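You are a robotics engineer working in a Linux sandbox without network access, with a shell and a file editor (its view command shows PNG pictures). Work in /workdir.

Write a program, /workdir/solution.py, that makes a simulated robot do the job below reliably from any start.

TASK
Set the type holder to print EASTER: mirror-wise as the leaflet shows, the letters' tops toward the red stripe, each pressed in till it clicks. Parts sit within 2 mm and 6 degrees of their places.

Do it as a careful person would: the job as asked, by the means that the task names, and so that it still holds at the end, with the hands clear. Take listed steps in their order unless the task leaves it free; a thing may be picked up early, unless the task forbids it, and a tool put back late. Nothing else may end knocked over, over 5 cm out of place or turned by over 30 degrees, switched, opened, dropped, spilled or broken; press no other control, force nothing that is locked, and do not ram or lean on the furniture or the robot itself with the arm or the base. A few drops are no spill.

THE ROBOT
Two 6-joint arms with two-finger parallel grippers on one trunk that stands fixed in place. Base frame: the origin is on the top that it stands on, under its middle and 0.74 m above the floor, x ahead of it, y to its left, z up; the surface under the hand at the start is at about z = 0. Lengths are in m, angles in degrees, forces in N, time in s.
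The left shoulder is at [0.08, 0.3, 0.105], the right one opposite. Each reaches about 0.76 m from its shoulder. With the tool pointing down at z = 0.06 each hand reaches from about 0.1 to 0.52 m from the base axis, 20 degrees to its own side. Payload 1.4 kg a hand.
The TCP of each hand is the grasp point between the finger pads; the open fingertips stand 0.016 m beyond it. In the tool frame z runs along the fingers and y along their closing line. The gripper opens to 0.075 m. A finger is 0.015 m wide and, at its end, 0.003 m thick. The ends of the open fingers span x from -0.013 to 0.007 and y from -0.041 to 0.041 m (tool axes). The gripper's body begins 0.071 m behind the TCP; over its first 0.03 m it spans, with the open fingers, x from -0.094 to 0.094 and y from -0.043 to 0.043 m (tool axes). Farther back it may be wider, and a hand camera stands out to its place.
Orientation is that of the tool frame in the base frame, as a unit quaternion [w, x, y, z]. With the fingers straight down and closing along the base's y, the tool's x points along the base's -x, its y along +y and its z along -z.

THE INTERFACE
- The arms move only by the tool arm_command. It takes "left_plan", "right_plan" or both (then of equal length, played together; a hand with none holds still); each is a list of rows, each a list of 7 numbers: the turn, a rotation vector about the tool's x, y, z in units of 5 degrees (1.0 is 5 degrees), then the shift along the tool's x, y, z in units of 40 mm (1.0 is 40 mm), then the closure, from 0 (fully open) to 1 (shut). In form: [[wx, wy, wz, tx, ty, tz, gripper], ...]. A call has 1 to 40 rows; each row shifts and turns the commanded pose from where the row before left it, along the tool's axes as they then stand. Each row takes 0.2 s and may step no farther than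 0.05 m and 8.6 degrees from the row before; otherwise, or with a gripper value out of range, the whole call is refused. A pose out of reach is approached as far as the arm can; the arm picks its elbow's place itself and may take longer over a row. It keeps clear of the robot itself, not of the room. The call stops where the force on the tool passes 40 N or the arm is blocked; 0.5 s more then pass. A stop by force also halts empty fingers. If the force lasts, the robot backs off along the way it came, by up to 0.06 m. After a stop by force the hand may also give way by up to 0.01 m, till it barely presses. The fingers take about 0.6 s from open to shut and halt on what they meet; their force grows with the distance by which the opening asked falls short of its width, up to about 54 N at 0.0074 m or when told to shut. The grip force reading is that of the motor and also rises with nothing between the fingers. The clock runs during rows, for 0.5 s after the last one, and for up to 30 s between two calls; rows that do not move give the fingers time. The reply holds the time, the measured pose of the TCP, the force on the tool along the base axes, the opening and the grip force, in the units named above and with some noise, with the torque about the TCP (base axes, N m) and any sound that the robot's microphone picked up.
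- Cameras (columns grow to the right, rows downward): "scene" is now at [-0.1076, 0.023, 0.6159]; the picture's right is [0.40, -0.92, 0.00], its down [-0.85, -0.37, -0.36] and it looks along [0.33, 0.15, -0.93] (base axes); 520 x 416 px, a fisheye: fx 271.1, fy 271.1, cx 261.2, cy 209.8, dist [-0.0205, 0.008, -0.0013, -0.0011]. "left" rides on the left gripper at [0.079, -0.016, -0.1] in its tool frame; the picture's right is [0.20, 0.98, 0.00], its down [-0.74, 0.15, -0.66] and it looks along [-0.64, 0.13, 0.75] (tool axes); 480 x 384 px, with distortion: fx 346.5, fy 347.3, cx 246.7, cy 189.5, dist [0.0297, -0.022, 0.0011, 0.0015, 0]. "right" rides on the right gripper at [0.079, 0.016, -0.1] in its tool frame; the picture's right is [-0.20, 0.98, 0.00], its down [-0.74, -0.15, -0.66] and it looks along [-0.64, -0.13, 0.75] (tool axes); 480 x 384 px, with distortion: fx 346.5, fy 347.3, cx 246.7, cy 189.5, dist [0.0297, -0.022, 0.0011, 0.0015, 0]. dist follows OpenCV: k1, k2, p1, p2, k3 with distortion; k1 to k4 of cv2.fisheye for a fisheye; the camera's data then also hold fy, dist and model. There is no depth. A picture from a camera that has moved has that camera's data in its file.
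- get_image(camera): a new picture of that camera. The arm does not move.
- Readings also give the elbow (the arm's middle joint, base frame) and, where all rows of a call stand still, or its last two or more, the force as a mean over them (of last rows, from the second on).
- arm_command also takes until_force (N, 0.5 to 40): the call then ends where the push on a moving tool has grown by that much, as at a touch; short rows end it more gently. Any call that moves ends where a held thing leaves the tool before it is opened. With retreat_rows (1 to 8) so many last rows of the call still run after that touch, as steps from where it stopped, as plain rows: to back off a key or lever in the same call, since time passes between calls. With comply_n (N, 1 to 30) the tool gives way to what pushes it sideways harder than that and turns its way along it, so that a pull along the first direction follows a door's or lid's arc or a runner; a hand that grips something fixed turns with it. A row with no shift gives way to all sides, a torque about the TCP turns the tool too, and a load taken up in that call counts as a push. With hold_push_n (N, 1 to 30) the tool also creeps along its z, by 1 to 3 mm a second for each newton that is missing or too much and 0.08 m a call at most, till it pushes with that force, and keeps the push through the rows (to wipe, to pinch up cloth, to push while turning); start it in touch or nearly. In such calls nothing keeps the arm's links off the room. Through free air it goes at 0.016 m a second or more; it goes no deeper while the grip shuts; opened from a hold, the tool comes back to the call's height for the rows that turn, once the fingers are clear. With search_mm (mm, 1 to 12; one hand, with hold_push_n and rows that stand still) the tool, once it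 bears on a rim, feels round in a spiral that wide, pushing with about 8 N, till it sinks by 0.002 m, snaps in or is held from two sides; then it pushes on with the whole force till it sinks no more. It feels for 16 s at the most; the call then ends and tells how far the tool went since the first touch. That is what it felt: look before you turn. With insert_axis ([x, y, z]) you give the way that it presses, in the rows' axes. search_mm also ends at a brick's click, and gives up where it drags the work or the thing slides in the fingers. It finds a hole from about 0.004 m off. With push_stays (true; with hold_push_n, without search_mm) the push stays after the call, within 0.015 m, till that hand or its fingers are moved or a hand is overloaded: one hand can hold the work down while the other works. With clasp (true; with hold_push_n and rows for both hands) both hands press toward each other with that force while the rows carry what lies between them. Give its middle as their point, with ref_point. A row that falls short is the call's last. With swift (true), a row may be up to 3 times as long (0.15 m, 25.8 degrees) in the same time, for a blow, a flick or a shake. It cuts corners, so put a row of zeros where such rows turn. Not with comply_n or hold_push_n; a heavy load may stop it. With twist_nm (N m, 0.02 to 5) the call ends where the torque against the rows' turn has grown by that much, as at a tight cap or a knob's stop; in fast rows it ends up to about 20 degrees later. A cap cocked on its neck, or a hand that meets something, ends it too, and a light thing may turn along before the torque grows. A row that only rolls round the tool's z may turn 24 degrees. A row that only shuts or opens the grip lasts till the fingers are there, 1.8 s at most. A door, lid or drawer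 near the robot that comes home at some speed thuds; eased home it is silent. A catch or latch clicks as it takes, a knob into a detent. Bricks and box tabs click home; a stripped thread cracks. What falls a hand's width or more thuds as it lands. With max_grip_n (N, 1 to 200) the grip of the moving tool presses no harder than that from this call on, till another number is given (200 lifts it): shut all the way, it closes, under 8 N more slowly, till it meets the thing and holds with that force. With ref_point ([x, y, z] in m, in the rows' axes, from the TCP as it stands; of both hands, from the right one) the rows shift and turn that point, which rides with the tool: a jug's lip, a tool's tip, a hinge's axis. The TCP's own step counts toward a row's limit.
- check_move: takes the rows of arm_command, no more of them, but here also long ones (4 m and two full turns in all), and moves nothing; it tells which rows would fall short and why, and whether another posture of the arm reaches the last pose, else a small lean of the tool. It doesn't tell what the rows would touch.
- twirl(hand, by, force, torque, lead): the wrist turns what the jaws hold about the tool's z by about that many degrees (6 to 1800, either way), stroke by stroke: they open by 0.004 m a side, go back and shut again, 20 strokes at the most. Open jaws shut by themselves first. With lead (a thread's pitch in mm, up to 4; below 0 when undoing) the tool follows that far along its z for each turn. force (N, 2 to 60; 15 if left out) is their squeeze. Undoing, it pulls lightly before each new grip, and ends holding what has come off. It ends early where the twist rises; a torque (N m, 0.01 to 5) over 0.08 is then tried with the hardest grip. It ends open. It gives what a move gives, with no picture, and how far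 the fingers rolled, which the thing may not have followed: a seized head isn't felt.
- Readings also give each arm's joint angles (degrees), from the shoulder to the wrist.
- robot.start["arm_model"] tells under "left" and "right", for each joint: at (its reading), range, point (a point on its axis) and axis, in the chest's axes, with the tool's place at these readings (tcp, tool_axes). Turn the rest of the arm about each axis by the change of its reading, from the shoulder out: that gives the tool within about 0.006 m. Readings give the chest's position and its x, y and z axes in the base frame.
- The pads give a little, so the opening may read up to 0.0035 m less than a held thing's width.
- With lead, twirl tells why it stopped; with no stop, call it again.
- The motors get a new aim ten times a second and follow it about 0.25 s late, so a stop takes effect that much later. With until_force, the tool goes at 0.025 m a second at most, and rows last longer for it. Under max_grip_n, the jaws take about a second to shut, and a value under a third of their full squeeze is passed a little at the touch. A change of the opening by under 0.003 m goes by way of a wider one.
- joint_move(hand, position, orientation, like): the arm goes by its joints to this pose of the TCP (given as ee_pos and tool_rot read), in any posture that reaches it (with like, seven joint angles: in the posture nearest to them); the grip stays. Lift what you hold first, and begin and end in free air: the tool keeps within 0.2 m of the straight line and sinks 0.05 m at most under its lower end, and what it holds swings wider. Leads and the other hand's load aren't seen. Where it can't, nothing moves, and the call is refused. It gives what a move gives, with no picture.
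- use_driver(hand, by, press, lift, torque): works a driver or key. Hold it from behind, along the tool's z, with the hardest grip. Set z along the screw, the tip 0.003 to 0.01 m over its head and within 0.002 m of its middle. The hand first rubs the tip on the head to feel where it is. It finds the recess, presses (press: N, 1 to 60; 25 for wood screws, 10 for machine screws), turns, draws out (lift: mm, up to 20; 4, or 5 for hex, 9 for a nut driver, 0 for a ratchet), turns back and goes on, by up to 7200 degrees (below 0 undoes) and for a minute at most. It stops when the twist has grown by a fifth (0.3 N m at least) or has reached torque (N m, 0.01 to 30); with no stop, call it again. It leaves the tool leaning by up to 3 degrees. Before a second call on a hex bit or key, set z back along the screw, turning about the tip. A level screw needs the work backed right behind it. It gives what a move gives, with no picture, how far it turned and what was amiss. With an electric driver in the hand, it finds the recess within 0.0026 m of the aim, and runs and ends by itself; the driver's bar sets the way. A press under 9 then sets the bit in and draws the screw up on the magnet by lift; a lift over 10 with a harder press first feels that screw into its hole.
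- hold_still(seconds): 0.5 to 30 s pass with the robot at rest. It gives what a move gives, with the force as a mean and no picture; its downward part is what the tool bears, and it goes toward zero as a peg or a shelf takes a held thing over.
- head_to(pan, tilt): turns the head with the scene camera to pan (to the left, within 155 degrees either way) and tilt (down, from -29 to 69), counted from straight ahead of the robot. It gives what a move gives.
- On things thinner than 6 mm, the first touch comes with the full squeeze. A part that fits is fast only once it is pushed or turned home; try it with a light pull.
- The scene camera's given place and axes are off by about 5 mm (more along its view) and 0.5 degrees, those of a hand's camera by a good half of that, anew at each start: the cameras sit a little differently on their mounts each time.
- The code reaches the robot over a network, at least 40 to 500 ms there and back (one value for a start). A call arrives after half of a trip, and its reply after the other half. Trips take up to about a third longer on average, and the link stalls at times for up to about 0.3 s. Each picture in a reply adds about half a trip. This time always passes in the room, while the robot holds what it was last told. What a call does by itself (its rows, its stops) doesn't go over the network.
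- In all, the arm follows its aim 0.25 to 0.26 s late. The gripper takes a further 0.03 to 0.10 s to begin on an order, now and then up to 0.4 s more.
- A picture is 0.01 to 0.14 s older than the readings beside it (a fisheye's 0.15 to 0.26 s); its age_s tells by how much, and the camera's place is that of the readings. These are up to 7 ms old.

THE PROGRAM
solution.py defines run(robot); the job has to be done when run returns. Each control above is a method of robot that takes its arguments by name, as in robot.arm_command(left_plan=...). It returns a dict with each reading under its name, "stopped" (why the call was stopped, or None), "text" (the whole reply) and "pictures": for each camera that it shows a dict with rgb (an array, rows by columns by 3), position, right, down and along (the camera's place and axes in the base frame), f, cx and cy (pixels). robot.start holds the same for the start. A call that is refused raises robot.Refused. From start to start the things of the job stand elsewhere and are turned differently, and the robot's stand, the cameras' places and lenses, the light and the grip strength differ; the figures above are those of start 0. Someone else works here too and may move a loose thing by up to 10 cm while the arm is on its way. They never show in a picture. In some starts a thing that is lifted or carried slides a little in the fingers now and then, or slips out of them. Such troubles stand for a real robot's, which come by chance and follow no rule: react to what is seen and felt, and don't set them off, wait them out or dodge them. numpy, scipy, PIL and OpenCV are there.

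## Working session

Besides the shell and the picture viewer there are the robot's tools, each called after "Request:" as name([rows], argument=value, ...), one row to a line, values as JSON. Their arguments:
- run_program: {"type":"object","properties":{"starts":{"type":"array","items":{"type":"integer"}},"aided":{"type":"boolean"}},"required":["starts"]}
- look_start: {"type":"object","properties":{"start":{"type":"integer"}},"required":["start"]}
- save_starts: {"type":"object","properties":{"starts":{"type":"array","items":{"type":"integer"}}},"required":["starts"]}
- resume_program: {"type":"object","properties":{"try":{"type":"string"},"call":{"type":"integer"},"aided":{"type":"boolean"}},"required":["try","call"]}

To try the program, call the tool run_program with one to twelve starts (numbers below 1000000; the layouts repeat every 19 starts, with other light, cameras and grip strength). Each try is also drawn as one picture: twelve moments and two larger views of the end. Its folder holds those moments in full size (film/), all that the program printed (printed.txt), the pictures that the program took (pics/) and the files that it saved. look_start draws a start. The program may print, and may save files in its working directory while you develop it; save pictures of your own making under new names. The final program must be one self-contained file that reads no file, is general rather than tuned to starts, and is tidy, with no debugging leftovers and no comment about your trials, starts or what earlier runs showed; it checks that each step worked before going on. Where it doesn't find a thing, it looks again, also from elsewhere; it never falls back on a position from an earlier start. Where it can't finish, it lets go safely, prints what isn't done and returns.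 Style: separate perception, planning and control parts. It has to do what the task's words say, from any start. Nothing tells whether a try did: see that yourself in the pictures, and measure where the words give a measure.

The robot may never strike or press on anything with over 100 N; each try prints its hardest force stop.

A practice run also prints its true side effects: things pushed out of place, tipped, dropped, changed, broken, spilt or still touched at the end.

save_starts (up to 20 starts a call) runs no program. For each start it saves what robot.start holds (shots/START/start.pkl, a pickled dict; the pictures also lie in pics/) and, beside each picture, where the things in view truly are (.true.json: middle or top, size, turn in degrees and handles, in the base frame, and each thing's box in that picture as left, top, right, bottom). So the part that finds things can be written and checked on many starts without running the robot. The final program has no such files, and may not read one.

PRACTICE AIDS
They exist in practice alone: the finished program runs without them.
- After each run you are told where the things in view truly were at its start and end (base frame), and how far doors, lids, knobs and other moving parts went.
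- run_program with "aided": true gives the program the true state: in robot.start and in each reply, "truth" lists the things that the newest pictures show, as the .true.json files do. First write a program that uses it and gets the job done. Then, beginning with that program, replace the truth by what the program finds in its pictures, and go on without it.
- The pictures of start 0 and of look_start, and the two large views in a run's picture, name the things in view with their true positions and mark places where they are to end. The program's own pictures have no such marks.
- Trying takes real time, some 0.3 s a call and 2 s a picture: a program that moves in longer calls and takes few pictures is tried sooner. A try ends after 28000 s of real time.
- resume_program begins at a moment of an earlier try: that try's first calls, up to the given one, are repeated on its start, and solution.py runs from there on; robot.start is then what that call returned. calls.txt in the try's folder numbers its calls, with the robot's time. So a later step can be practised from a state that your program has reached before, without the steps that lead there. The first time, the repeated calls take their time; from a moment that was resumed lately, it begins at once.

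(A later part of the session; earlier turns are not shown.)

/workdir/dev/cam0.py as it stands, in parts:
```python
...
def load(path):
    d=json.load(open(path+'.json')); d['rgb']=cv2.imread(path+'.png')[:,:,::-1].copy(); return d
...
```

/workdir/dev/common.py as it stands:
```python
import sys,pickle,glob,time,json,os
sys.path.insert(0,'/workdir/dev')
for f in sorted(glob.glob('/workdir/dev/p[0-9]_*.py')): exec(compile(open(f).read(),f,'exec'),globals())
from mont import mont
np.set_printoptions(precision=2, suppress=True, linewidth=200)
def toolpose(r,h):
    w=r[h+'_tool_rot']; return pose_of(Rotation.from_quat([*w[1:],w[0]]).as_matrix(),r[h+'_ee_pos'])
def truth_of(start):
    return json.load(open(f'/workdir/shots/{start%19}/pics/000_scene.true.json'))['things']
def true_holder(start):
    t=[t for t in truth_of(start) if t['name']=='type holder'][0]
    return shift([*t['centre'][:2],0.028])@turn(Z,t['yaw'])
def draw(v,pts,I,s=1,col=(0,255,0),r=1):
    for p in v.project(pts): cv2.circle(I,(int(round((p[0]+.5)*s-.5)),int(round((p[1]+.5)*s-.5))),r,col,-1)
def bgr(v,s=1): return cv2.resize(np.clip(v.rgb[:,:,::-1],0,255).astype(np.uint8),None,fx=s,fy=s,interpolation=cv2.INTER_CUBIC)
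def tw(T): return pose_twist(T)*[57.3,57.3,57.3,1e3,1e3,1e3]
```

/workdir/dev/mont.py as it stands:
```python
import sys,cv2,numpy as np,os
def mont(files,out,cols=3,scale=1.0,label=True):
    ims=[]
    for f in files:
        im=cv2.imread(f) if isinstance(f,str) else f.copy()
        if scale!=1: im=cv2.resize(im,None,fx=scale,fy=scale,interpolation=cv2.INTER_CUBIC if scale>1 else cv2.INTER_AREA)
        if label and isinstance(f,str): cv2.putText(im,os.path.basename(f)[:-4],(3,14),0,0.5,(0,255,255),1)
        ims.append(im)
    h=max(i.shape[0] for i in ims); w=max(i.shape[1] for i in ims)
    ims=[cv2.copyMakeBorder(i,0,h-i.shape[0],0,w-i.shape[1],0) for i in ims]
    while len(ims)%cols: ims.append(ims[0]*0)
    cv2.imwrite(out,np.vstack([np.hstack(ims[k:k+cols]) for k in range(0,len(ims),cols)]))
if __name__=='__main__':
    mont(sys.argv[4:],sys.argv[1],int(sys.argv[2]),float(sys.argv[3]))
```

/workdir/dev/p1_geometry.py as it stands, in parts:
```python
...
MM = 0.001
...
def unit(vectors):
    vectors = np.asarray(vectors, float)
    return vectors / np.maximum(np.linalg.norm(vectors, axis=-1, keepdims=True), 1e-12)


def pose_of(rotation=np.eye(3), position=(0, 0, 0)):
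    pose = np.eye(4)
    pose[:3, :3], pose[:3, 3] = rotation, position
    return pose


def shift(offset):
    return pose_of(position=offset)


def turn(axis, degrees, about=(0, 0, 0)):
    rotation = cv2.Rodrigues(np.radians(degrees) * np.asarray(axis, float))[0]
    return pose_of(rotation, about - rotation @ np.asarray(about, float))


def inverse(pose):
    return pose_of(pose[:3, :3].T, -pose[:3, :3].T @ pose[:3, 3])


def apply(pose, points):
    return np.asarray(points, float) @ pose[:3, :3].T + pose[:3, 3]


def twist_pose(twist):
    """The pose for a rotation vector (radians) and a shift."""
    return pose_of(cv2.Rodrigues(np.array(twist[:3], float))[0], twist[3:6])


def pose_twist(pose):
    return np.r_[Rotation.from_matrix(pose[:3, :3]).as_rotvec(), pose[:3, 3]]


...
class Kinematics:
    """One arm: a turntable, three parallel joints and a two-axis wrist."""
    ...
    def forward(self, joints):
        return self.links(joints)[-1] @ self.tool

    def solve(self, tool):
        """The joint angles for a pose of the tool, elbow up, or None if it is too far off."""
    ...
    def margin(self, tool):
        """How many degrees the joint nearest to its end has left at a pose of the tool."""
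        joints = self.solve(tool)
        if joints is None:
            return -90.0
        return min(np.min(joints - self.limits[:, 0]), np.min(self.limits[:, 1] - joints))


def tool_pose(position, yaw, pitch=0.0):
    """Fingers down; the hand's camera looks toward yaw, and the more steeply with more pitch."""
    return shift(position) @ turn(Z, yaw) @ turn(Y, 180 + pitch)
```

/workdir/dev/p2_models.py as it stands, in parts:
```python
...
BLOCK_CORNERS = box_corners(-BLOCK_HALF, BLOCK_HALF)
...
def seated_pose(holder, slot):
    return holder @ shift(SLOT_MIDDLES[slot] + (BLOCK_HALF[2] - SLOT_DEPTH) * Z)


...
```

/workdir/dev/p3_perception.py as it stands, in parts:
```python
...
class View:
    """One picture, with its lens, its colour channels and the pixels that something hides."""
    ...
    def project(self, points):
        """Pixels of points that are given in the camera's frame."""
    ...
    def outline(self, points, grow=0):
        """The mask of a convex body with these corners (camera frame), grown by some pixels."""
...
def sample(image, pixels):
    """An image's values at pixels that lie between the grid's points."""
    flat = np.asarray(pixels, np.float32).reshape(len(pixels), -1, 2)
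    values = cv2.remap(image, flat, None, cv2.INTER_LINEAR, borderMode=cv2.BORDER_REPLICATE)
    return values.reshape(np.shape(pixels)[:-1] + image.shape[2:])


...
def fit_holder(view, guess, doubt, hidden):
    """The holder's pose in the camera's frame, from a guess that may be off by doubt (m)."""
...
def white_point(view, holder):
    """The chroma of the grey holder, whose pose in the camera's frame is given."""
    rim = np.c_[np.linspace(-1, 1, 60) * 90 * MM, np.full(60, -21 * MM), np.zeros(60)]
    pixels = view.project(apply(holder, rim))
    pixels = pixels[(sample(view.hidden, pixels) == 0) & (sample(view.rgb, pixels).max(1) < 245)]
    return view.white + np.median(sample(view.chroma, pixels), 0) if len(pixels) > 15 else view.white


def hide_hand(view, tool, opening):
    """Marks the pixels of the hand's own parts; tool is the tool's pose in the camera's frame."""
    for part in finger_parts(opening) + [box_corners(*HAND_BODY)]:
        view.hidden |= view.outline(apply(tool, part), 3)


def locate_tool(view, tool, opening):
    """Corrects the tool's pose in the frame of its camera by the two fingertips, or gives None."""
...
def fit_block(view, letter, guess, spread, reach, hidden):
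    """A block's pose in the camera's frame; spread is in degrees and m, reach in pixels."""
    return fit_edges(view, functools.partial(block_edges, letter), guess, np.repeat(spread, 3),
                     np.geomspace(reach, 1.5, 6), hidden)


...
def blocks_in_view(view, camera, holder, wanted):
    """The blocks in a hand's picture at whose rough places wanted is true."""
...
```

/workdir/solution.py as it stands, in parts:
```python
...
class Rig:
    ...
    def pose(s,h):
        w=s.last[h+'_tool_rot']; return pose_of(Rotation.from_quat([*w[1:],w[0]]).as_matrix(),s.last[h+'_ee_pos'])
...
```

```bash
cd /workdir; cat dev/e3.py; echo ------; cat dev/e4.py; echo -----; cat dev/t7.py; python3 -c "
import json
t=json.load(open('shots/0/pics/000_scene.true.json'))
for x in t['things']: print(x)
"
```

```text
def run(robot):
    g=Rig(robot); rng=np.random.default_rng(1)
    truth=robot.start['truth']
    hp=np.array([t for t in truth if t['name']=='type holder'][0]['centre'])
    park={'left':tool_pose([0.22,0.36,0.12],10),'right':tool_pose([0.22,-0.46,0.12],-40)}
    for h in park: g.go(h,park[h])
    robot.head_to(pan=float(np.degrees(np.arctan2(hp[1],hp[0]+0.1))),tilt=58)
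    g.pic('scene')
    for h in ('right','left'):
        k=g.K[h]; n=0; sg=1 if h=='right' else -1
        cands=[]
        for i in range(4000):
            yaw=rng.uniform(-100,160)*sg; pitch=rng.uniform(-25,15); z=rng.uniform(0.07,0.15)
            T=tool_pose([0,0,z],yaw,pitch)
            cam=apply(T,[0.079,0.016*sg,-0.1]); d=T[:3,:3]@unit([-0.5,-0.1*sg,0.85])
            hit=cam+d*(0.028-cam[2])/d[2]
            T[:2,3]=hp[:2]+[0,rng.uniform(-0.06,0.06)]-hit[:2]
            if k.margin(T)>6 and T[0,3]<hp[0]+0.09: cands.append((yaw,T))
            if len(cands)>=14: break
        cands.sort(key=lambda c:c[0])
        if not cands: continue
        g.go(h,tool_pose([0.27,-0.22*sg,0.11],20*sg))
        for yaw,T in cands:
            g.go(h,T,g=[0,0.45,0.63,0][n%4],extra=1); n+=1
            g.pic(h)
        g.go(h,tool_pose([0.27,-0.22*sg,0.11],20*sg))
        g.go(h,park[h],g=0)
    g.save()
------
def run(robot):
    g=Rig(robot)
    truth=robot.start['truth']
    g.go('left',tool_pose([0.25,0.25,0.14],-30,-10))
    g.go('left',tool_pose([0.26,0.12,0.24],-90,-42))
    for yaw,gr,z in ((0,0,.12),(0,1,.12),(90,0,.12),(90,0.6,.12),(90,0,.145),(-10,0,.145)):
        g.go('right',tool_pose([0.25,-0.12,z],yaw),g=gr,extra=3); g.pic('left'); g.pic('right')
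    g.go('right',tool_pose([0.25,-0.22,.12],-90),g=0,extra=3); g.pic('left')
    g.go('left',tool_pose([0.25,0.25,0.14],-30,-10))
    g.go('left',tool_pose([0.22,0.36,0.12],10))
    for gr in (0,0.3,0.5,0.63,0.8,1):
        g.go('left',tool_pose([0.22,0.36,0.12],10),g=gr,extra=4); g.pic('left')
        g.go('right',tool_pose([0.25,-0.3,0.12],10),g=gr,extra=4); g.pic('right')
    for t in truth:
        if t['name'].split()[-1]=='block' and t['name'].split()[1] in 'easrt' and t['centre'][1]<0.02:
            for yaw,pitch in ((10,0),(100,10)):
                T=tool_pose(np.array(t['centre'])+[0,0,0.048],yaw,pitch)
                if g.K['right'].margin(T)>3:
                    g.go('right',T,g=0.2); g.pic('right')
    g.save()
-----
from common import *
ims=[];E=[]
for s in range(19):
    r=pickle.load(open(f'shots/{s}/start.pkl','rb'))
    for h in ('left','right'):
        v=View(r['pictures'][h]); T=inverse(v.read_pose)@toolpose(r,h)
        t=locate_tool(v,T,r[h+'_finger_gap'])
        print(s,h[0],None if t is None else (inverse(T)@t)[:3,3]*1e3,end='; ')
        if t is not None: E.append((inverse(T)@t)[:3,3]*1e3)
print(np.mean(E,0),np.std(E,0))
n=0;t0=time.time()
for s,c,r,im,C,sup,cnt,_ in pickle.load(open('dev/cal.pkl','rb'))[::2]:
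    v=View(im); T=inverse(v.read_pose)@toolpose(r,c); hide_hand(v,T,r[c+'_finger_gap']+0.002); H=true_holder(s)
    v2=View(im,white_point(v,inverse(C)@H)); v2.hidden=v.hidden|v.outline(apply(inverse(C)@H,box_corners([-.083,.016,0],[.083,.027,0])),2); v=v2
    C2=C@twist_pose(np.random.randn(6)*[.005,.005,.005,.001,.001,.001])
    for b in blocks_in_view(v,C2,H,lambda l,p: np.linalg.norm(p-C[:3,3])<0.27):
        b.pose=C@inverse(C2)@b.pose
        t=min([t for t in truth_of(s) if t['name'].endswith('block')],key=lambda t:np.linalg.norm(t['centre']-b.pose[:3,3]))
        e=tw(inverse(shift(t['centre'])@turn(Z,t['yaw']))@b.pose); n+=1
        bad=t['name'][7].upper()!=b.letter or np.linalg.norm(e[3:])>4 or (np.linalg.norm(e[:3])>5 and not (b.letter=='S' and abs(e[2])>175))
        if bad: 
            print(s,b.letter,t['name'],b.read,round(b.quality,2),e)
            I=bgr(v,2); P=inverse(C)@b.pose; draw(v,apply(P,block_edges(b.letter,P).points),I,2)
            q=(v.project(P[:3,3])*2).astype(int).clip(0,[960,768]); I=cv2.copyMakeBorder(I,100,100,100,100,0); ims.append(I[q[1]:q[1]+200,q[0]:q[0]+200])
print(n,time.time()-t0)
mont(ims[:27],'view/m.png',9)
{'name': 'letter e block', 'centre': [0.199, 0.233, 0.02], 'size': [0.022, 0.028, 0.027], 'yaw': -18.0, 'tilt': 0, 'foot_top_z': [0.006, 0.033], 'box': [226, 154, 240, 171]}
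{'name': 'letter a block', 'centre': [0.19, 0.088, 0.02], 'size': [0.022, 0.028, 0.027], 'yaw': -138.0, 'tilt': 0, 'foot_top_z': [0.006, 0.033], 'box': [277, 177, 291, 193]}
{'name': 'letter s block', 'centre': [0.185, -0.109, 0.02], 'size': [0.022, 0.028, 0.027], 'yaw': -142.0, 'tilt': 0, 'foot_top_z': [0.006, 0.033], 'box': [349, 210, 364, 224]}
{'name': 'letter t block', 'centre': [0.376, -0.135, 0.02], 'size': [0.022, 0.028, 0.027], 'yaw': 75.0, 'tilt': 0, 'foot_top_z': [0.006, 0.033], 'box': [373, 153, 388, 169]}
{'name': 'letter e block', 'centre': [0.084, 0.041, 0.014], 'size': [0.022, 0.028, 0.027], 'yaw': -96.0, 'tilt': 0, 'foot_top_z': [0.0, 0.027], 'box': [278, 223, 293, 239]}
{'name': 'letter r block', 'centre': [0.29, 0.152, 0.02], 'size': [0.022, 0.028, 0.027], 'yaw': -53.0, 'tilt': 0, 'foot_top_z': [0.006, 0.033], 'box': [270, 139, 281, 154]}
{'name': 'letter y block', 'centre': [0.34, -0.235, 0.02], 'size': [0.022, 0.028, 0.027], 'yaw': -90.0, 'tilt': 0, 'foot_top_z': [0.006, 0.033], 'box': [403, 178, 415, 192]}
{'name': 'letter p block', 'centre': [0.245, -0.17, 0.02], 'size': [0.022, 0.028, 0.027], 'yaw': -90.0, 'tilt': 0, 'foot_top_z': [0.006, 0.033], 'box': [377, 197, 390, 212]}
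{'name': 'letter stamp leaflet', 'centre': [0.557, 0.078, 0.133], 'size': [0.42, 0.193, 0.265], 'yaw': -93.0, 'tilt': 0, 'foot_top_z': [0.0, 0.265], 'box': [255, 3, 437, 150]}
{'name': 'glue bottle', 'centre': [0.63, -0.5, 0.088], 'size': [0.066, 0.042, 0.175], 'yaw': -110.0, 'tilt': 0, 'foot_top_z': [0.0, 0.175], 'box': [472, 118, 504, 163]}
{'name': 'project board', 'centre': [0.29, -0.02, 0.003], 'size': [0.56, 0.24, 0.006], 'yaw': -90.0, 'tilt': 0, 'foot_top_z': [0.0, 0.006], 'box': [220, 109, 427, 255]}
{'name': 'type holder', 'centre': [0.265, -0.02, 0.017], 'size': [0.19, 0.056, 0.022], 'yaw': -90.0, 'tilt': 0, 'foot_top_z': [0.006, 0.028], 'box': [295, 153, 370, 201]}
{'name': 'masking tape', 'centre': [0.52, -0.58, 0.013], 'size': [0.112, 0.112, 0.025], 'yaw': 110.0, 'tilt': 0, 'foot_top_z': [0.0, 0.025], 'box': [478, 169, 485, 188]}
{'name': 'egg-shaped soap', 'centre': [0.22, 0.64, 0.009], 'size': [0.04, 0.054, 0.018], 'yaw': -170.0, 'tilt': 0, 'foot_top_z': [0.0, 0.018], 'box': [118, 114, 135, 127]}
```

View /workdir/start0/pics/000_scene.png

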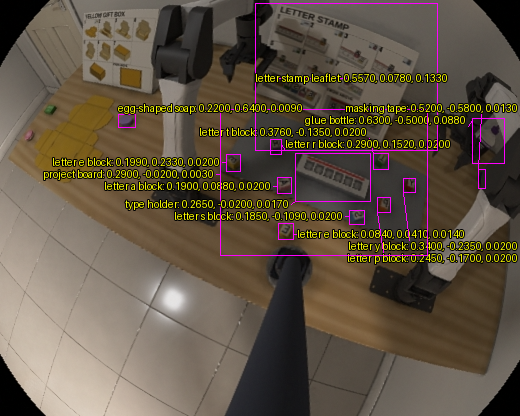

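```bash
cd /workdir; cat > dev/e5.py <<'EOF'
import pickle,time
np.set_printoptions(precision=2, suppress=True, linewidth=200)
def dbg(*a):
    with open('dbg.txt','a') as f: print(*a,file=f)
def tw(T): return pose_twist(T)*[57.3,57.3,57.3,1e3,1e3,1e3]
LOG=[]

class Calibration:
    """Where a hand's camera truly is: the joints' offsets and sag, the mount and the arm's foot."""
    SPREAD = np.r_[[3] * 6, [5] * 6, np.radians([0.3] * 3), [3 * MM] * 3, np.radians([1] * 3), [5 * MM] * 3]
    def __init__(self, arm, mount):
        self.arm, self.mount = arm, mount
        self.tool_in_camera = inverse(mount)
        self.values = np.zeros(len(self.SPREAD))
        self.sightings = []
    def levers(self, joints):
        links = self.arm.links(joints)
        weight = apply(links[-1] @ self.arm.tool, [-0.04, 0, -0.13])
        return np.array([np.cross(weight - apply(link, point), -Z) @ link[:3, :3] @ axis
                         for link, point, axis in zip(links, self.arm.points, self.arm.axes)])
    def posture(self, reading, joints):
        return joints, self.levers(joints), inverse(self.arm.forward(joints)) @ reading @ self.mount
    def predict(self, values, joints, levers, mount):
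        offsets, sag, slip, foot = np.split(values * self.SPREAD, 4)
        return twist_pose(foot) @ self.arm.forward(joints + offsets + sag * levers) @ mount @ twist_pose(slip)
    def camera(self, reading, joints):
        return self.predict(self.values, *self.posture(reading, joints))
    def tool(self, reading, joints=None):
        joints = self.arm.solve(reading) if joints is None else joints
        return self.camera(reading, joints) @ self.tool_in_camera
    def reading_for(self, tool):
        reading = tool
        for _ in range(3):
            reading = reading @ inverse(self.tool(reading)) @ tool
        return reading
    def learn(self, reading, joints, holder, seen):
        self.sightings.append((self.posture(reading, joints), inverse(holder), seen))
        noise = np.r_[np.radians([0.3] * 3), [0.8 * MM] * 3]
        def misses(values):
            return np.concatenate([values] + [pose_twist(back @ self.predict(values, *posture) @ seen) / noise
                                              for posture, back, seen in self.sightings])
        self.values = least_squares(misses, self.values, max_nfev=4).x

class Hand:
    def __init__(s,robot,side):
        s.robot,s.side,s.last=robot,side,robot.start
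        s.arm=Kinematics(robot.start['arm_model'][side],shift(robot.start['chest position']))
        v=View(robot.start['pictures'][side])
        s.cal=Calibration(s.arm,inverse(s.reading)@v.read_pose)
        t=locate_tool(v,s.cal.tool_in_camera,s.gap)
        dbg('mount',None if t is None else tw(s.cal.mount@t))
        if t is not None: s.cal.tool_in_camera=t
        s.g=0; s.white=(0.04,0.03)
    @property
    def reading(s):
        w=s.last[s.side+'_tool_rot']; return pose_of(Rotation.from_quat([*w[1:],w[0]]).as_matrix(),s.last[s.side+'_ee_pos'])
    @property
    def joints(s): return np.array(s.last[s.side+'_joint angles'])[s.arm.moving]
    @property
    def gap(s): return s.last[s.side+'_finger_gap']
    @property
    def tool(s): return s.cal.tool(s.reading,s.joints)
    @property
    def camera(s): return s.cal.camera(s.reading,s.joints)
    def rows(s,A,B,g,step=0.035,ang=8):
        rv=pose_twist(inverse(A)@B)[:3]
        n=max(1,int(np.ceil(max(np.linalg.norm(B[:3,3]-A[:3,3])/step,np.degrees(np.linalg.norm(rv))/ang))))
        out=[];R=A[:3,:3]
        for i in range(n):
            out.append([float(x) for x in (*(np.degrees(rv/n)/5),*(R.T@(B[:3,3]-A[:3,3])/n/0.04),g)])
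            R=R@Rotation.from_rotvec(rv/n).as_matrix()
        return out
    def cmd(s,rows,**kw):
        s.last=s.robot.arm_command(**{s.side+'_plan':rows},**kw)
        dbg('   ',s.last['time_s'],s.last['stopped'],'F',s.last[s.side+'_contact_force'],'gap',s.gap,s.last[s.side+'_finger_force'],[l for l in s.last['text'].split('\n') if not l.startswith(('left_','right_','time','chest','head','left joints','right joints'))],[k for k in s.last if not k.startswith(('left_','right_','time','chest','head')) and k not in ('text','stopped','pictures','truth')])
    def go(s,T,g=None,step=0.035,extra=0,**kw):
        if g is not None: s.g=g
        s.cmd(s.rows(s.reading,s.cal.reading_for(T),s.g,step)+[[0,0,0,0,0,0,s.g]]*extra,**kw)
        dbg('go',s.side,T[:3,3]*1e3,'err',tw(inverse(T)@s.tool))
    def look(s):
        im=s.robot.get_image(camera=s.side)['pictures'][s.side]
        LOG.append((s.side,{k:v for k,v in s.last.items() if k!='pictures'},im,s.camera,s.cal.tool_in_camera))
        v=View(im,s.white); hide_hand(v,s.cal.tool_in_camera,s.gap+0.002); return v
    def sight(s,v,H,doubt,hidden=None,learn=True):
        f=fit_holder(v,inverse(s.camera)@H,doubt,v.hidden if hidden is None else hidden)
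        dbg('holder',round(f.support,2),f.count,tw(inverse(H)@s.camera@f.pose))
        if f.support>0.7 and f.count>80 and learn: s.cal.learn(s.reading,s.joints,H,f.pose)
        return f

def view_pose(target,yaw,pitch,z,sg=1):
    T=tool_pose([0,0,z],yaw,pitch)
    cam=apply(T,[0.079,0.016*sg,-0.1]); d=T[:3,:3]@unit([-0.7,-0.1*sg,0.7])
    hit=cam+d*(target[2]-cam[2])/d[2]
    T[:2,3]=target[:2]-hit[:2]
    return T
def show(h,name):
    for t in h.last['truth']:
        if name in t['name']: dbg('   TRUE',t['name'],t['centre'],t['yaw'],t['tilt'])

def run(robot):
    try: main(robot)
    finally: pickle.dump((robot.start,LOG),open('log.pkl','wb'))
def main(robot):
    truth=robot.start['truth']
    t=[t for t in truth if t['name']=='type holder'][0]
    H=shift([*t['centre'][:2],0.028])@turn(Z,t['yaw'])
    L,R=Hand(robot,'left'),Hand(robot,'right')
    L.go(tool_pose([0.22,0.36,0.12],10))
    R.last=L.last
    for i,(yaw,pitch,z) in enumerate(((30,0,0.11),(70,5,0.09),(110,-10,0.10))):
        R.go(view_pose(H[:3,3],yaw,pitch,z),extra=1); v=R.look(); f=R.sight(v,H,0.008)
        R.white=white_point(v,f.pose)
    letter,slot='S',2
    p=np.array([t for t in truth if t['name']=='letter s block'][0]['centre'])
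    R.go(tool_pose(p+[0,0,0.065],40),g=0.3,extra=1); v=R.look()
    b=max(blocks_in_view(v,R.camera,H,lambda l,q:l==letter and np.linalg.norm(q-p)<0.04),key=lambda b:b.quality)
    dbg('block',b.quality,b.read,tw(b.pose))
    G=shift([0,0,0.0135+0.004])@tool_pose([0,0,0],180,0)
    B=b.pose if R.arm.margin(b.pose@G)>R.arm.margin(b.pose@turn(Z,180)@G) else b.pose@turn(Z,180)
    R.go(shift([0,0,0.025])@B@G,extra=1); v=R.look()
    f=fit_block(v,letter,inverse(R.camera)@B,(3,0.003),6,v.hidden); dbg('refit',f.support,f.count,tw(inverse(B)@R.camera@f.pose)); B=R.camera@f.pose
    R.go(B@G,step=0.01,extra=1); v=R.look()
    f=fit_block(v,letter,inverse(R.camera)@B,(3,0.003),6,v.hidden); dbg('refit',f.support,f.count,tw(inverse(B)@R.camera@f.pose)); B=R.camera@f.pose
    R.g=1; R.cmd([[0,0,0,0,0,0,1]]*3)
    inhand=inverse(R.camera)@B
    def held(v):
        nonlocal inhand
        f=fit_block(v,letter,inhand,(5,0.004),10,v.hidden); inhand=f.pose
        dbg('held',round(f.support,2),f.count,tw(G@inverse(R.cal.tool_in_camera)@inhand))
        return v.hidden|v.outline(apply(inhand,BLOCK_CORNERS),4)
    held(R.look())
    R.go(shift([0,0,0.05])@R.tool,extra=1); held(R.look()); show(R,' s ')
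    S=seated_pose(H,slot)
    R.go(shift([0,0,0.04])@S@inverse(inhand)@R.cal.tool_in_camera,extra=1)
    for lift in (0.014,0.011,0.011,None):
        v=R.look(); hid=held(v); f=R.sight(v,H,0.003,hid)
        err=inverse(seated_pose(f.pose,slot))@inhand; dbg('ERR',tw(err))
        if lift:
            Sx=seated_pose(R.camera@f.pose,slot)
            R.go(Sx@shift([0,0,lift])@inverse(inhand)@R.cal.tool_in_camera,step=0.01,extra=1)
    axis=inverse(R.cal.tool_in_camera)[:3,:3]@f.pose[:3,:3]@-Z
    R.cmd([[0,0,0,0,0,0,1]]*10,hold_push_n=20,search_mm=4,insert_axis=[float(a) for a in axis])
    dbg(R.last['text'])
    v=R.look(); hid=held(v); f=R.sight(v,H,0.003,hid,False); dbg('ERR',tw(inverse(seated_pose(f.pose,slot))@inhand)); show(R,' s ')
    R.g=0.45; R.cmd([[0,0,0,0,0,0,R.g]]*3)
    R.go(shift([0,0,0.04])@R.tool,extra=1); R.look(); show(R,' s ')
EOF
cat dev/p1_geometry.py dev/p2_models.py dev/p3_perception.py dev/e5.py > solution.py
```

```text
(no output)
```

Request:
run_program(starts=[0], aided=true)

```text
start 0: the program ran to its end; ended at 45 s after 30 calls; force stops 0; side effects: none; picture: runs/007_start0/film.png
truly, at the start (base frame, m): letter e block middle [0.199, 0.233, 0.02], turned -18.0 degrees; letter a block middle [0.19, 0.088, 0.02], turned -138.0 degrees; letter s block middle [0.185, -0.109, 0.02], turned -142.0 degrees; letter t block middle [0.376, -0.135, 0.02], turned 75.0 degrees; letter e block middle [0.084, 0.041, 0.014], turned -96.0 degrees; letter r block middle [0.29, 0.152, 0.02], turned -53.0 degrees; letter y block middle [0.34, -0.235, 0.02], turned -90.0 degrees; letter p block middle [0.245, -0.17, 0.02], turned -90.0 degrees; letter stamp leaflet middle [0.557, 0.078, 0.133], turned -93.0 degrees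; glue bottle middle [0.63, -0.5, 0.088], turned -110.0 degrees; project board middle [0.29, -0.02, 0.003], turned -90.0 degrees; type holder middle [0.265, -0.02, 0.017], turned -90.0 degrees; masking tape middle [0.52, -0.58, 0.013], turned 110.0 degrees; egg-shaped soap middle [0.22, 0.64, 0.009], turned -170.0 degrees
truly, at the end (base frame, m): letter e block middle [0.199, 0.233, 0.02], turned -18.0 degrees; letter a block middle [0.19, 0.088, 0.02], turned -138.0 degrees; letter s block middle [0.265, -0.034, 0.035], turned -90.0 degrees; letter t block middle [0.376, -0.135, 0.02], turned 75.0 degrees; letter e block middle [0.084, 0.041, 0.014], turned -96.0 degrees; letter r block middle [0.29, 0.152, 0.02], turned -52.0 degrees; type holder middle [0.265, -0.021, 0.017], turned -90.0 degrees; project board middle [0.29, -0.02, 0.003], turned -90.0 degrees; letter p block middle [0.245, -0.17, 0.02], turned -90.0 degrees; letter y block middle [0.34, -0.235, 0.02], turned -90.0 degrees; letter stamp leaflet middle [0.557, 0.078, 0.133], turned -93.0 degrees
```

```bash
cd /workdir; cat runs/007_start0/dbg.txt; ls runs/007_start0 runs/007_start0/pics | head -60
```

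```text
mount [ 0.    0.    0.   -3.71  0.95  0.17]
mount [ 0.    0.    0.   -3.88 -0.72  4.21]
    1.8 None F [0.3, -0.4, -1.0] gap 0.075 0.1 [] ["left joints allow a turn about the tool's z of"]
go left [220. 360. 120.] err [ 0.02 -0.23 -0.1  -1.19 -0.12  0.06]
    4.7 None F [0.4, -0.8, -0.5] gap 0.0751 0.1 [] ["right joints allow a turn about the tool's z of"]
go right [170.8  -62.84 110.  ] err [ 0.05  0.25  0.09  2.04 -0.74  0.53]
holder 0.99 468 [-0.84 -0.27  2.51 -4.58 -1.42 -1.38]
    7.1 None F [-0.5, 1.0, -0.6] gap 0.0751 0.0 [] ["right joints allow a turn about the tool's z of"]
go right [234.73 -84.97  90.  ] err [-0.08 -0.62 -0.09 -1.55  0.29 -1.19]
holder 1.0 603 [ 0.03  0.54  0.47  0.88 -0.   -0.1 ]
    9.6 None F [-0.1, -0.5, 0.5] gap 0.0751 0.0 [] ["right joints allow a turn about the tool's z of"]
go right [ 298.12 -144.92  100.  ] err [ 0.29  0.65  0.39  0.87 -2.66 -0.42]
holder 0.98 588 [ 0.11  0.23  0.19 -2.66 -1.09 -1.32]
    12.6 None F [0.1, -0.3, -0.4] gap 0.053 0.0 [] ["right joints allow a turn about the tool's z of"]
go right [ 185. -109.   85.] err [-0.45 -0.   -0.63  1.3   0.81 -0.82]
block 2.162053129364577 True [   1.29    0.17   39.51  184.9  -108.28   20.03]
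    14.3 None F [0.5, 0.2, 0.7] gap 0.053 0.1 [] ["right joints allow a turn about the tool's z of"]
go right [ 185.08 -108.62   62.53] err [ 0.24 -0.29 -0.   -0.03 -0.96 -1.3 ]
refit 0.9850746268656716 198 [ 0.21  0.11 -0.11 -1.03  1.06 -0.51]
    16.0 None F [0.3, 0.4, -0.3] gap 0.053 0.0 [] ["right joints allow a turn about the tool's z of"]
go right [ 186.47 -108.75   37.  ] err [ 0.14  0.22  0.25  0.61  0.44 -0.84]
refit 1.0 201 [ 0.74 -0.2  -0.54  0.17  0.08  0.  ]
    17.7 None F [-0.4, 0.3, 0.6] gap 0.0269 54.2 [] ["right joints allow a turn about the tool's z of"]
held 0.97 148 [ 1.04  0.12 -0.4   0.01  0.25  0.32]
    19.2 None F [1.1, 2.5, 0.8] gap 0.0269 54.3 [] ["right joints allow a turn about the tool's z of"]
go right [ 185.53 -108.7    86.64] err [ 0.11  0.41 -0.1  -0.37  0.33  2.14]
held 0.91 139 [ 0.85  0.85 -0.52 -0.35  0.23  0.1 ]
   TRUE letter s block [0.185, -0.109, 0.067] -141.0 0
    21.7 None F [-0.8, -0.6, -0.4] gap 0.0269 54.0 [] ["right joints allow a turn about the tool's z of"]
go right [265.03 -33.59  90.9 ] err [ 0.05 -0.37  0.57  0.19 -0.44 -2.05]
held 0.9 137 [ 0.6   0.98 -0.15 -0.3   0.11  0.23]
holder 0.91 264 [-0.08 -0.02  0.31 -0.69 -0.29  0.82]
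ERR [-0.11  0.51 -0.51  0.8   0.53 41.36]
    23.5 None F [1.1, 0.0, 1.1] gap 0.0269 54.2 [] ["right joints allow a turn about the tool's z of"]
go right [265.07 -33.12  65.05] err [-0.03 -0.27  0.18  0.51 -1.09 -0.64]
held 0.84 129 [ 0.59  0.9  -0.27 -0.23  0.12  0.3 ]
holder 0.85 251 [-0.11  0.03  0.19 -0.77  0.59 -0.39]
ERR [-0.03  0.09 -0.26  0.88  0.38 15.38]
    24.9 None F [-0.2, -0.4, 1.1] gap 0.0269 54.5 [] ["right joints allow a turn about the tool's z of"]
go right [265.46 -33.02  61.47] err [ 0.13  0.07 -0.15 -0.43  0.28 -0.76]
held 0.84 129 [ 0.5   0.89 -0.18 -0.32  0.13  0.16]
holder 0.84 249 [ 0.01  0.02  0.29 -0.62 -0.22 -0.36]
ERR [-0.06 -0.07  0.09 -0.34  0.32 11.75]
    26.3 None F [-0.3, 0.0, 0.2] gap 0.0269 54.2 [] ["right joints allow a turn about the tool's z of"]
go right [264.91 -33.14  61.59] err [-0.21  0.23 -0.09  1.14  0.78  1.47]
held 0.88 134 [ 0.62  1.18 -0.28 -0.57  0.19 -0.08]
holder 0.81 241 [-0.07  0.1   0.07 -0.19 -0.26 -0.02]
ERR [-0.02 -0.03  0.17  0.74 -0.67  9.09]
    41.2 stopped in row 10 (right hand): it sank and bears again, or is held from two sides; the commanded pose is now the measured one F [-0.7, -0.2, 1.5] gap 0.0269 54.1 ['the right tool went since the first touch: [0.0001, 0.0007, -0.0064]', 'stopped in row 10 (right hand): it sank and bears again, or is held from two sides; the commanded pose is now the measured one'] ["right joints allow a turn about the tool's z of", 'the right tool went since the first touch', 'stopped in row 10 (right hand)']
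time_s: 41.2
left_ee_pos: [0.2172, 0.3586, 0.1198]
left_tool_rot: [0.002, -0.088, 0.996, 0.001]
left_contact_force: [1.4, -0.8, 0.8]
left_mean force: [0.31, -0.03, 0.06]
left_wrist_torque: [-0.01, 0.02, -0.05]
left_finger_gap: 0.075
left_finger_force: 0.0
left_joint angles: [-18.3, -13.5, 0.0, 117.7, 75.7, 90.0, -8.2]
left_elbow: [0.0179, 0.2871, 0.3607]
right_ee_pos: [0.267, -0.0344, 0.0554]
right_tool_rot: [0.012, 0.728, -0.685, 0.002]
right_contact_force: [-0.7, -0.2, 1.5]
right_mean force: [-0.39, -0.01, 8.45]
right_wrist_torque: [-0.03, 0.03, 0.01]
right_finger_gap: 0.0269
right_finger_force: 54.1
right_joint angles: [56.5, 24.5, 0.0, 90.7, 66.1, 89.9, -36.9]
right_elbow: [0.1291, -0.1937, 0.3436]
right joints allow a turn about the tool's z of: [160.0, -80.0]
the right tool went since the first touch: [0.0001, 0.0007, -0.0064]
chest position: [-0.0001, 0.0001, 0.105]
chest axes: [[1.0, 0.0, 0.0], [0.0, 1.0, 0.0], [0.0, 0.0, 1.0]]
head pan, tilt: [23.6, 68.8]
stopped in row 10 (right hand): it sank and bears again, or is held from two sides; the commanded pose is now the measured one
held 0.82 126 [ 1.08 -1.33 -0.96  1.41  0.16  1.46]
holder 0.9 250 [-0.01  0.12  0.01  1.01  0.23 -0.17]
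ERR [ 1.05 -2.89 -0.45  1.56 -0.04  2.84]
   TRUE letter s block [0.265, -0.034, 0.035] -90.0 0
    43.0 None F [-0.2, 0.9, -0.5] gap 0.0408 0.0 [] ["right joints allow a turn about the tool's z of"]
    44.2 None F [-0.3, -0.4, 0.4] gap 0.0408 0.0 [] ["right joints allow a turn about the tool's z of"]
go right [265.32 -34.17  91.95] err [ 0.08  0.1   0.   -1.11 -1.49  3.85]
   TRUE letter s block [0.265, -0.034, 0.035] -90.0 0
runs/007_start0:
calls.txt
dbg.txt
film
film.png
log.pkl
pics
printed.txt
solution.py

runs/007_start0/pics:
000_left.json
000_left.png
000_right.json
000_right.png
000_scene.json
000_scene.png
003_right.json
003_right.png
006_right.json
006_right.png
008_right.json
008_right.png
011_right.json
011_right.png
013_right.json
013_right.png
015_right.json
015_right.png
018_right.json
018_right.png
020_right.json
020_right.png
022_right.json
022_right.png
025_right.json
025_right.png
027_right.json
027_right.png
029_right.json
029_right.png
032_right.json
032_right.png
035_right.json
035_right.png
```

View /workdir/runs/007_start0/film.png

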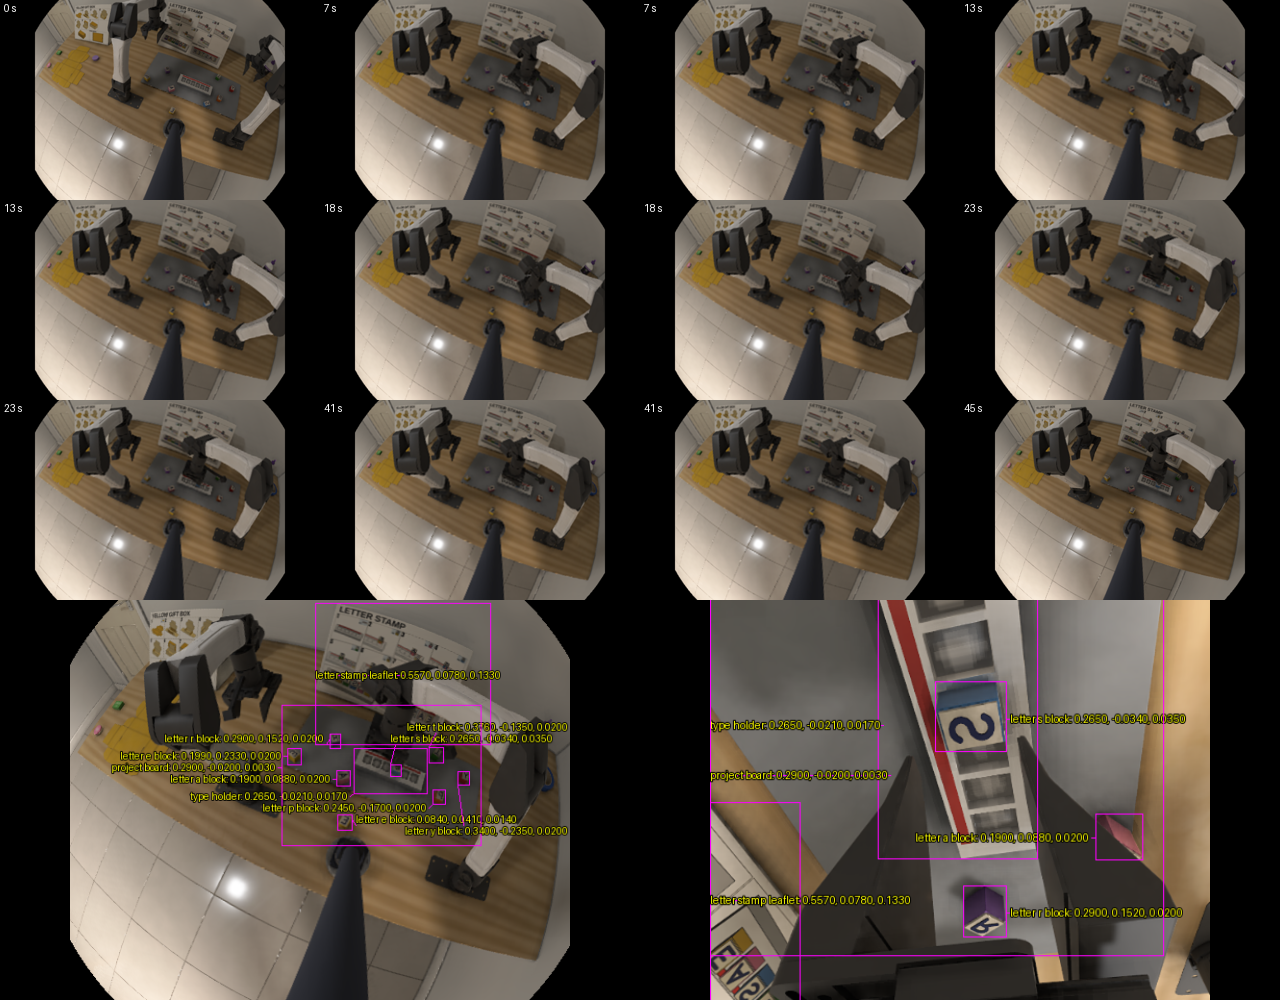

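```bash
cd /workdir; cut -c1-200 runs/007_start0/calls.txt | tail -9; python3 - <<'EOF'
s=open('dev/e5.py').read()
s=s[:s.index('def run(robot)')]
s=s.replace("v=View(robot.start['pictures'][side])","v=View(robot.get_image(camera=side)['pictures'][side])")
open('dev/lib2.py','w').write(s)
open('dev/e6.py','w').write('''
def run(robot):
    R=Hand(robot,'right'); R.g=1
    for kw in (dict(hold_push_n=10),dict(hold_push_n=20),dict(hold_push_n=30)):
        R.cmd([[0,0,0,0,0,0,1]]*15,**kw); dbg(kw,R.reading[:3,3]*1e3,R.last.get('right_mean force'))
        R.last['truth']=robot.get_image(camera='right')['truth']; show(R,' s ')
    for i in range(4):
        R.cmd([[0,0,0,0,0,0.05,1]]*2+[[0,0,0,0,0,0,1]]*3); dbg('push',R.reading[:3,3]*1e3,R.last.get('right_mean force'))
        R.last['truth']=robot.get_image(camera='right')['truth']; show(R,' s ')
''')
EOF
cat dev/p1_geometry.py dev/p2_models.py dev/p3_perception.py dev/lib2.py dev/e6.py > solution.py
```

```text
22 24.9 s arm_command
23 25.0 s get_image
24 26.3 s arm_command
25 26.4 s get_image
26 41.2 s arm_command
27 41.4 s get_image
28 43.0 s arm_command
29 44.2 s arm_command
30 44.4 s get_image
```

Request:
resume_program(try="runs/007_start0", call=26, aided=true)

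```text
start 0: the program ran to its end; ended at 61 s after 15 calls; force stops 0; side effects: ls type is still touched; picture: runs/008_start0/film.png
truly, at the start (base frame, m): letter e block middle [0.199, 0.233, 0.02], turned -18.0 degrees; letter a block middle [0.19, 0.088, 0.02], turned -138.0 degrees; letter s block middle [0.185, -0.109, 0.02], turned -142.0 degrees; letter t block middle [0.376, -0.135, 0.02], turned 75.0 degrees; letter e block middle [0.084, 0.041, 0.014], turned -96.0 degrees; letter r block middle [0.29, 0.152, 0.02], turned -53.0 degrees; letter y block middle [0.34, -0.235, 0.02], turned -90.0 degrees; letter p block middle [0.245, -0.17, 0.02], turned -90.0 degrees; letter stamp leaflet middle [0.557, 0.078, 0.133], turned -93.0 degrees; glue bottle middle [0.63, -0.5, 0.088], turned -110.0 degrees; project board middle [0.29, -0.02, 0.003], turned -90.0 degrees; type holder middle [0.265, -0.02, 0.017], turned -90.0 degrees; masking tape middle [0.52, -0.58, 0.013], turned 110.0 degrees; egg-shaped soap middle [0.22, 0.64, 0.009], turned -170.0 degrees
truly, at the end (base frame, m): letter e block middle [0.199, 0.233, 0.019], turned -18.0 degrees; letter a block middle [0.19, 0.088, 0.019], turned -138.0 degrees; letter s block middle [0.265, -0.034, 0.034], turned -90.0 degrees; letter t block middle [0.376, -0.135, 0.02], turned 75.0 degrees; letter e block middle [0.084, 0.041, 0.014], turned -96.0 degrees; letter r block middle [0.29, 0.152, 0.02], turned -52.0 degrees; type holder middle [0.265, -0.021, 0.017], turned -90.0 degrees; project board middle [0.29, -0.02, 0.003], turned -90.0 degrees; letter p block middle [0.245, -0.17, 0.019], turned -90.0 degrees; letter y block middle [0.34, -0.235, 0.02],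 turned -90.0 degrees; letter stamp leaflet middle [0.557, 0.078, 0.133], turned -93.0 degrees
```

```bash
cd /workdir; cat runs/008_start0/dbg.txt | cut -c1-400
```

```text
mount None
    45.1 None F [1.3, 1.3, 9.4] gap 0.0273 54.3 ['heard: snap'] ["right joints allow a turn about the tool's z of", 'heard']
{'hold_push_n': 10} [267.2 -33.9  53.6] [0.75, 2.12, 9.11]
   TRUE letter s block [0.265, -0.034, 0.034] -90.0 0
    49.0 None F [0.9, 2.7, 18.3] gap 0.0273 54.0 [] ["right joints allow a turn about the tool's z of"]
{'hold_push_n': 20} [266.8 -34.1  52.6] [0.68, 2.39, 17.86]
   TRUE letter s block [0.265, -0.034, 0.034] -90.0 0
    52.8 None F [-1.0, 2.0, 29.0] gap 0.0271 54.1 [] ["right joints allow a turn about the tool's z of"]
{'hold_push_n': 30} [265.8 -35.4  50.2] [-0.75, 1.49, 27.28]
   TRUE letter s block [0.265, -0.034, 0.034] -90.0 0
    54.7 None F [-1.8, 0.1, 29.1] gap 0.0271 53.7 [] ["right joints allow a turn about the tool's z of"]
push [265.4 -35.7  48.7] [-1.29, 1.27, 29.88]
   TRUE letter s block [0.265, -0.034, 0.034] -90.0 0
    56.6 None F [-1.8, 0.0, 30.5] gap 0.0271 54.0 [] ["right joints allow a turn about the tool's z of"]
push [265.2 -35.9  47. ] [-1.98, 0.71, 30.59]
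   TRUE letter s block [0.265, -0.034, 0.034] -90.0 0
    58.4 None F [-2.2, -0.5, 32.3] gap 0.0271 53.9 [] ["right joints allow a turn about the tool's z of"]
push [265.2 -35.9  46.7] [-1.56, 0.61, 32.69]
   TRUE letter s block [0.265, -0.034, 0.034] -90.0 0
    60.3 None F [-2.9, 0.4, 35.5] gap 0.0274 54.3 [] ["right joints allow a turn about the tool's z of"]
push [265.1 -35.8  46.5] [-2.57, 0.79, 35.25]
   TRUE letter s block [0.265, -0.034, 0.034] -90.0 0
```

```bash
cd /workdir; cat > dev/t8.py <<'EOF'
from common import *
for s in range(19):
    t=truth_of(s); l=[x for x in t if 'stamp leaflet' in x['name']][0]; h=[x for x in t if x['name']=='type holder'][0]
    r=pickle.load(open(f'shots/{s}/start.pkl','rb'))
    print(s,h['centre'][:2],l['centre'],l['size'],l['yaw'],r['head pan, tilt'],np.round(r['pictures']['scene']['position'],3),[(x['name'],x['centre'][:2]) for x in t if not any(k in x['name'] for k in ('block','stamp','holder','board')) and np.hypot(x['centre'][0]-0.06,abs(x['centre'][1])-0.3)<0.5])
ims=[]
for s in (0,12,6,7):
    st,log=pickle.load(open(f'runs/005_start{s}/log.pkl','rb'))
    v=View(log[0][2])
    xs=np.arange(0.75,-0.1,-0.002); ys=np.arange(0.6,-0.6,-0.002)
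    P=np.stack([*np.meshgrid(xs,ys,indexing='ij'),np.zeros((len(xs),len(ys)))],-1)
    I=sample(v.rgb,v.project(apply(inverse(v.read_pose),P)))
    ims.append(np.clip(I[:,:,::-1]*1.5,0,255).astype(np.uint8))
mont(ims,'view/m.png',2)
EOF
python3 dev/t8.py
```

```text
0 [0.265, -0.02] [0.557, 0.078, 0.133] [0.42, 0.193, 0.265] -93.0 [23.6, 68.8] [-0.11  0.02  0.62] [('egg-shaped soap', [0.22, 0.64])]
1 [0.315, -0.07] [0.603, -0.114, 0.133] [0.42, 0.193, 0.265] -87.0 [6.0, 58.1] [-0.09  0.01  0.63] [('egg-shaped soap', [0.27, 0.59])]
2 [0.315, -0.12] [0.593, -0.176, 0.133] [0.42, 0.193, 0.265] -93.0 [-20.3, 68.8] [-0.11 -0.02  0.62] [('egg-shaped soap', [0.27, 0.54])]
3 [0.315, -0.12] [0.609, -0.133, 0.133] [0.42, 0.193, 0.265] -95.0 [-10.7, 68.8] [-0.1  -0.01  0.62] [('egg-shaped soap', [0.27, 0.54])]
4 [0.315, -0.07] [0.595, -0.143, 0.133] [0.42, 0.193, 0.265] -89.0 [0.6, 64.6] [-0.1   0.    0.62] [('egg-shaped soap', [0.27, 0.59])]
5 [0.315, -0.12] [0.618, -0.075, 0.133] [0.42, 0.193, 0.265] -87.0 [14.1, 57.0] [-0.09  0.02  0.63] [('egg-shaped soap', [0.27, 0.54])]
6 [0.265, -0.02] [0.556, -0.08, 0.133] [0.42, 0.193, 0.265] -88.0 [-39.5, 68.8] [-0.12 -0.04  0.62] [('egg-shaped soap', [0.22, 0.64])]
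7 [0.265, -0.07] [0.556, -0.06, 0.133] [0.42, 0.193, 0.265] -91.0 [24.7, 44.5] [-0.08  0.04  0.65] [('egg-shaped soap', [0.22, 0.59])]
8 [0.265, -0.12] [0.553, -0.191, 0.133] [0.42, 0.193, 0.265] -90.0 [-24.9, 59.7] [-0.1  -0.03  0.63] [('egg-shaped soap', [0.22, 0.54])]
9 [0.315, -0.22] [0.575, -0.28, 0.133] [0.42, 0.193, 0.265] -91.0 [-30.0, 68.8] [-0.11 -0.03  0.62] []
10 [0.315, -0.17] [0.582, -0.158, 0.133] [0.42, 0.193, 0.265] -93.0 [16.3, 68.8] [-0.1   0.02  0.62] []
11 [0.215, -0.17] [0.493, -0.251, 0.133] [0.42, 0.193, 0.265] -93.0 [11.3, 68.8] [-0.1   0.01  0.62] [('egg-shaped soap', [0.17, 0.49])]
12 [0.315, 0.03] [0.591, -0.003, 0.133] [0.42, 0.193, 0.265] -93.0 [-3.5, 38.6] [-0.07 -0.01  0.66] [('egg-shaped soap', [0.27, 0.69])]
13 [0.265, -0.17] [0.559, -0.186, 0.133] [0.42, 0.193, 0.265] -97.0 [-44.7, 66.6] [-0.12 -0.04  0.62] [('egg-shaped soap', [0.22, 0.49])]
14 [0.315, -0.17] [0.6, -0.084, 0.133] [0.42, 0.193, 0.265] -85.0 [5.5, 56.5] [-0.09  0.01  0.63] []
15 [0.265, -0.17] [0.553, -0.072, 0.133] [0.42, 0.193, 0.265] -88.0 [2.0, 50.8] [-0.08  0.    0.64] [('egg-shaped soap', [0.22, 0.49])]
16 [0.265, -0.22] [0.553, -0.227, 0.133] [0.42, 0.193, 0.265] -85.0 [-31.1, 63.3] [-0.1  -0.03  0.62] []
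17 [0.215, -0.12] [0.493, -0.157, 0.133] [0.42, 0.193, 0.265] -89.0 [-2.0, 68.8] [-0.1  -0.    0.62] [('egg-shaped soap', [0.17, 0.54])]
18 [0.315, -0.17] [0.597, -0.047, 0.133] [0.42, 0.193, 0.265] -90.0 [-21.0, 54.0] [-0.09 -0.03  0.63] []
```

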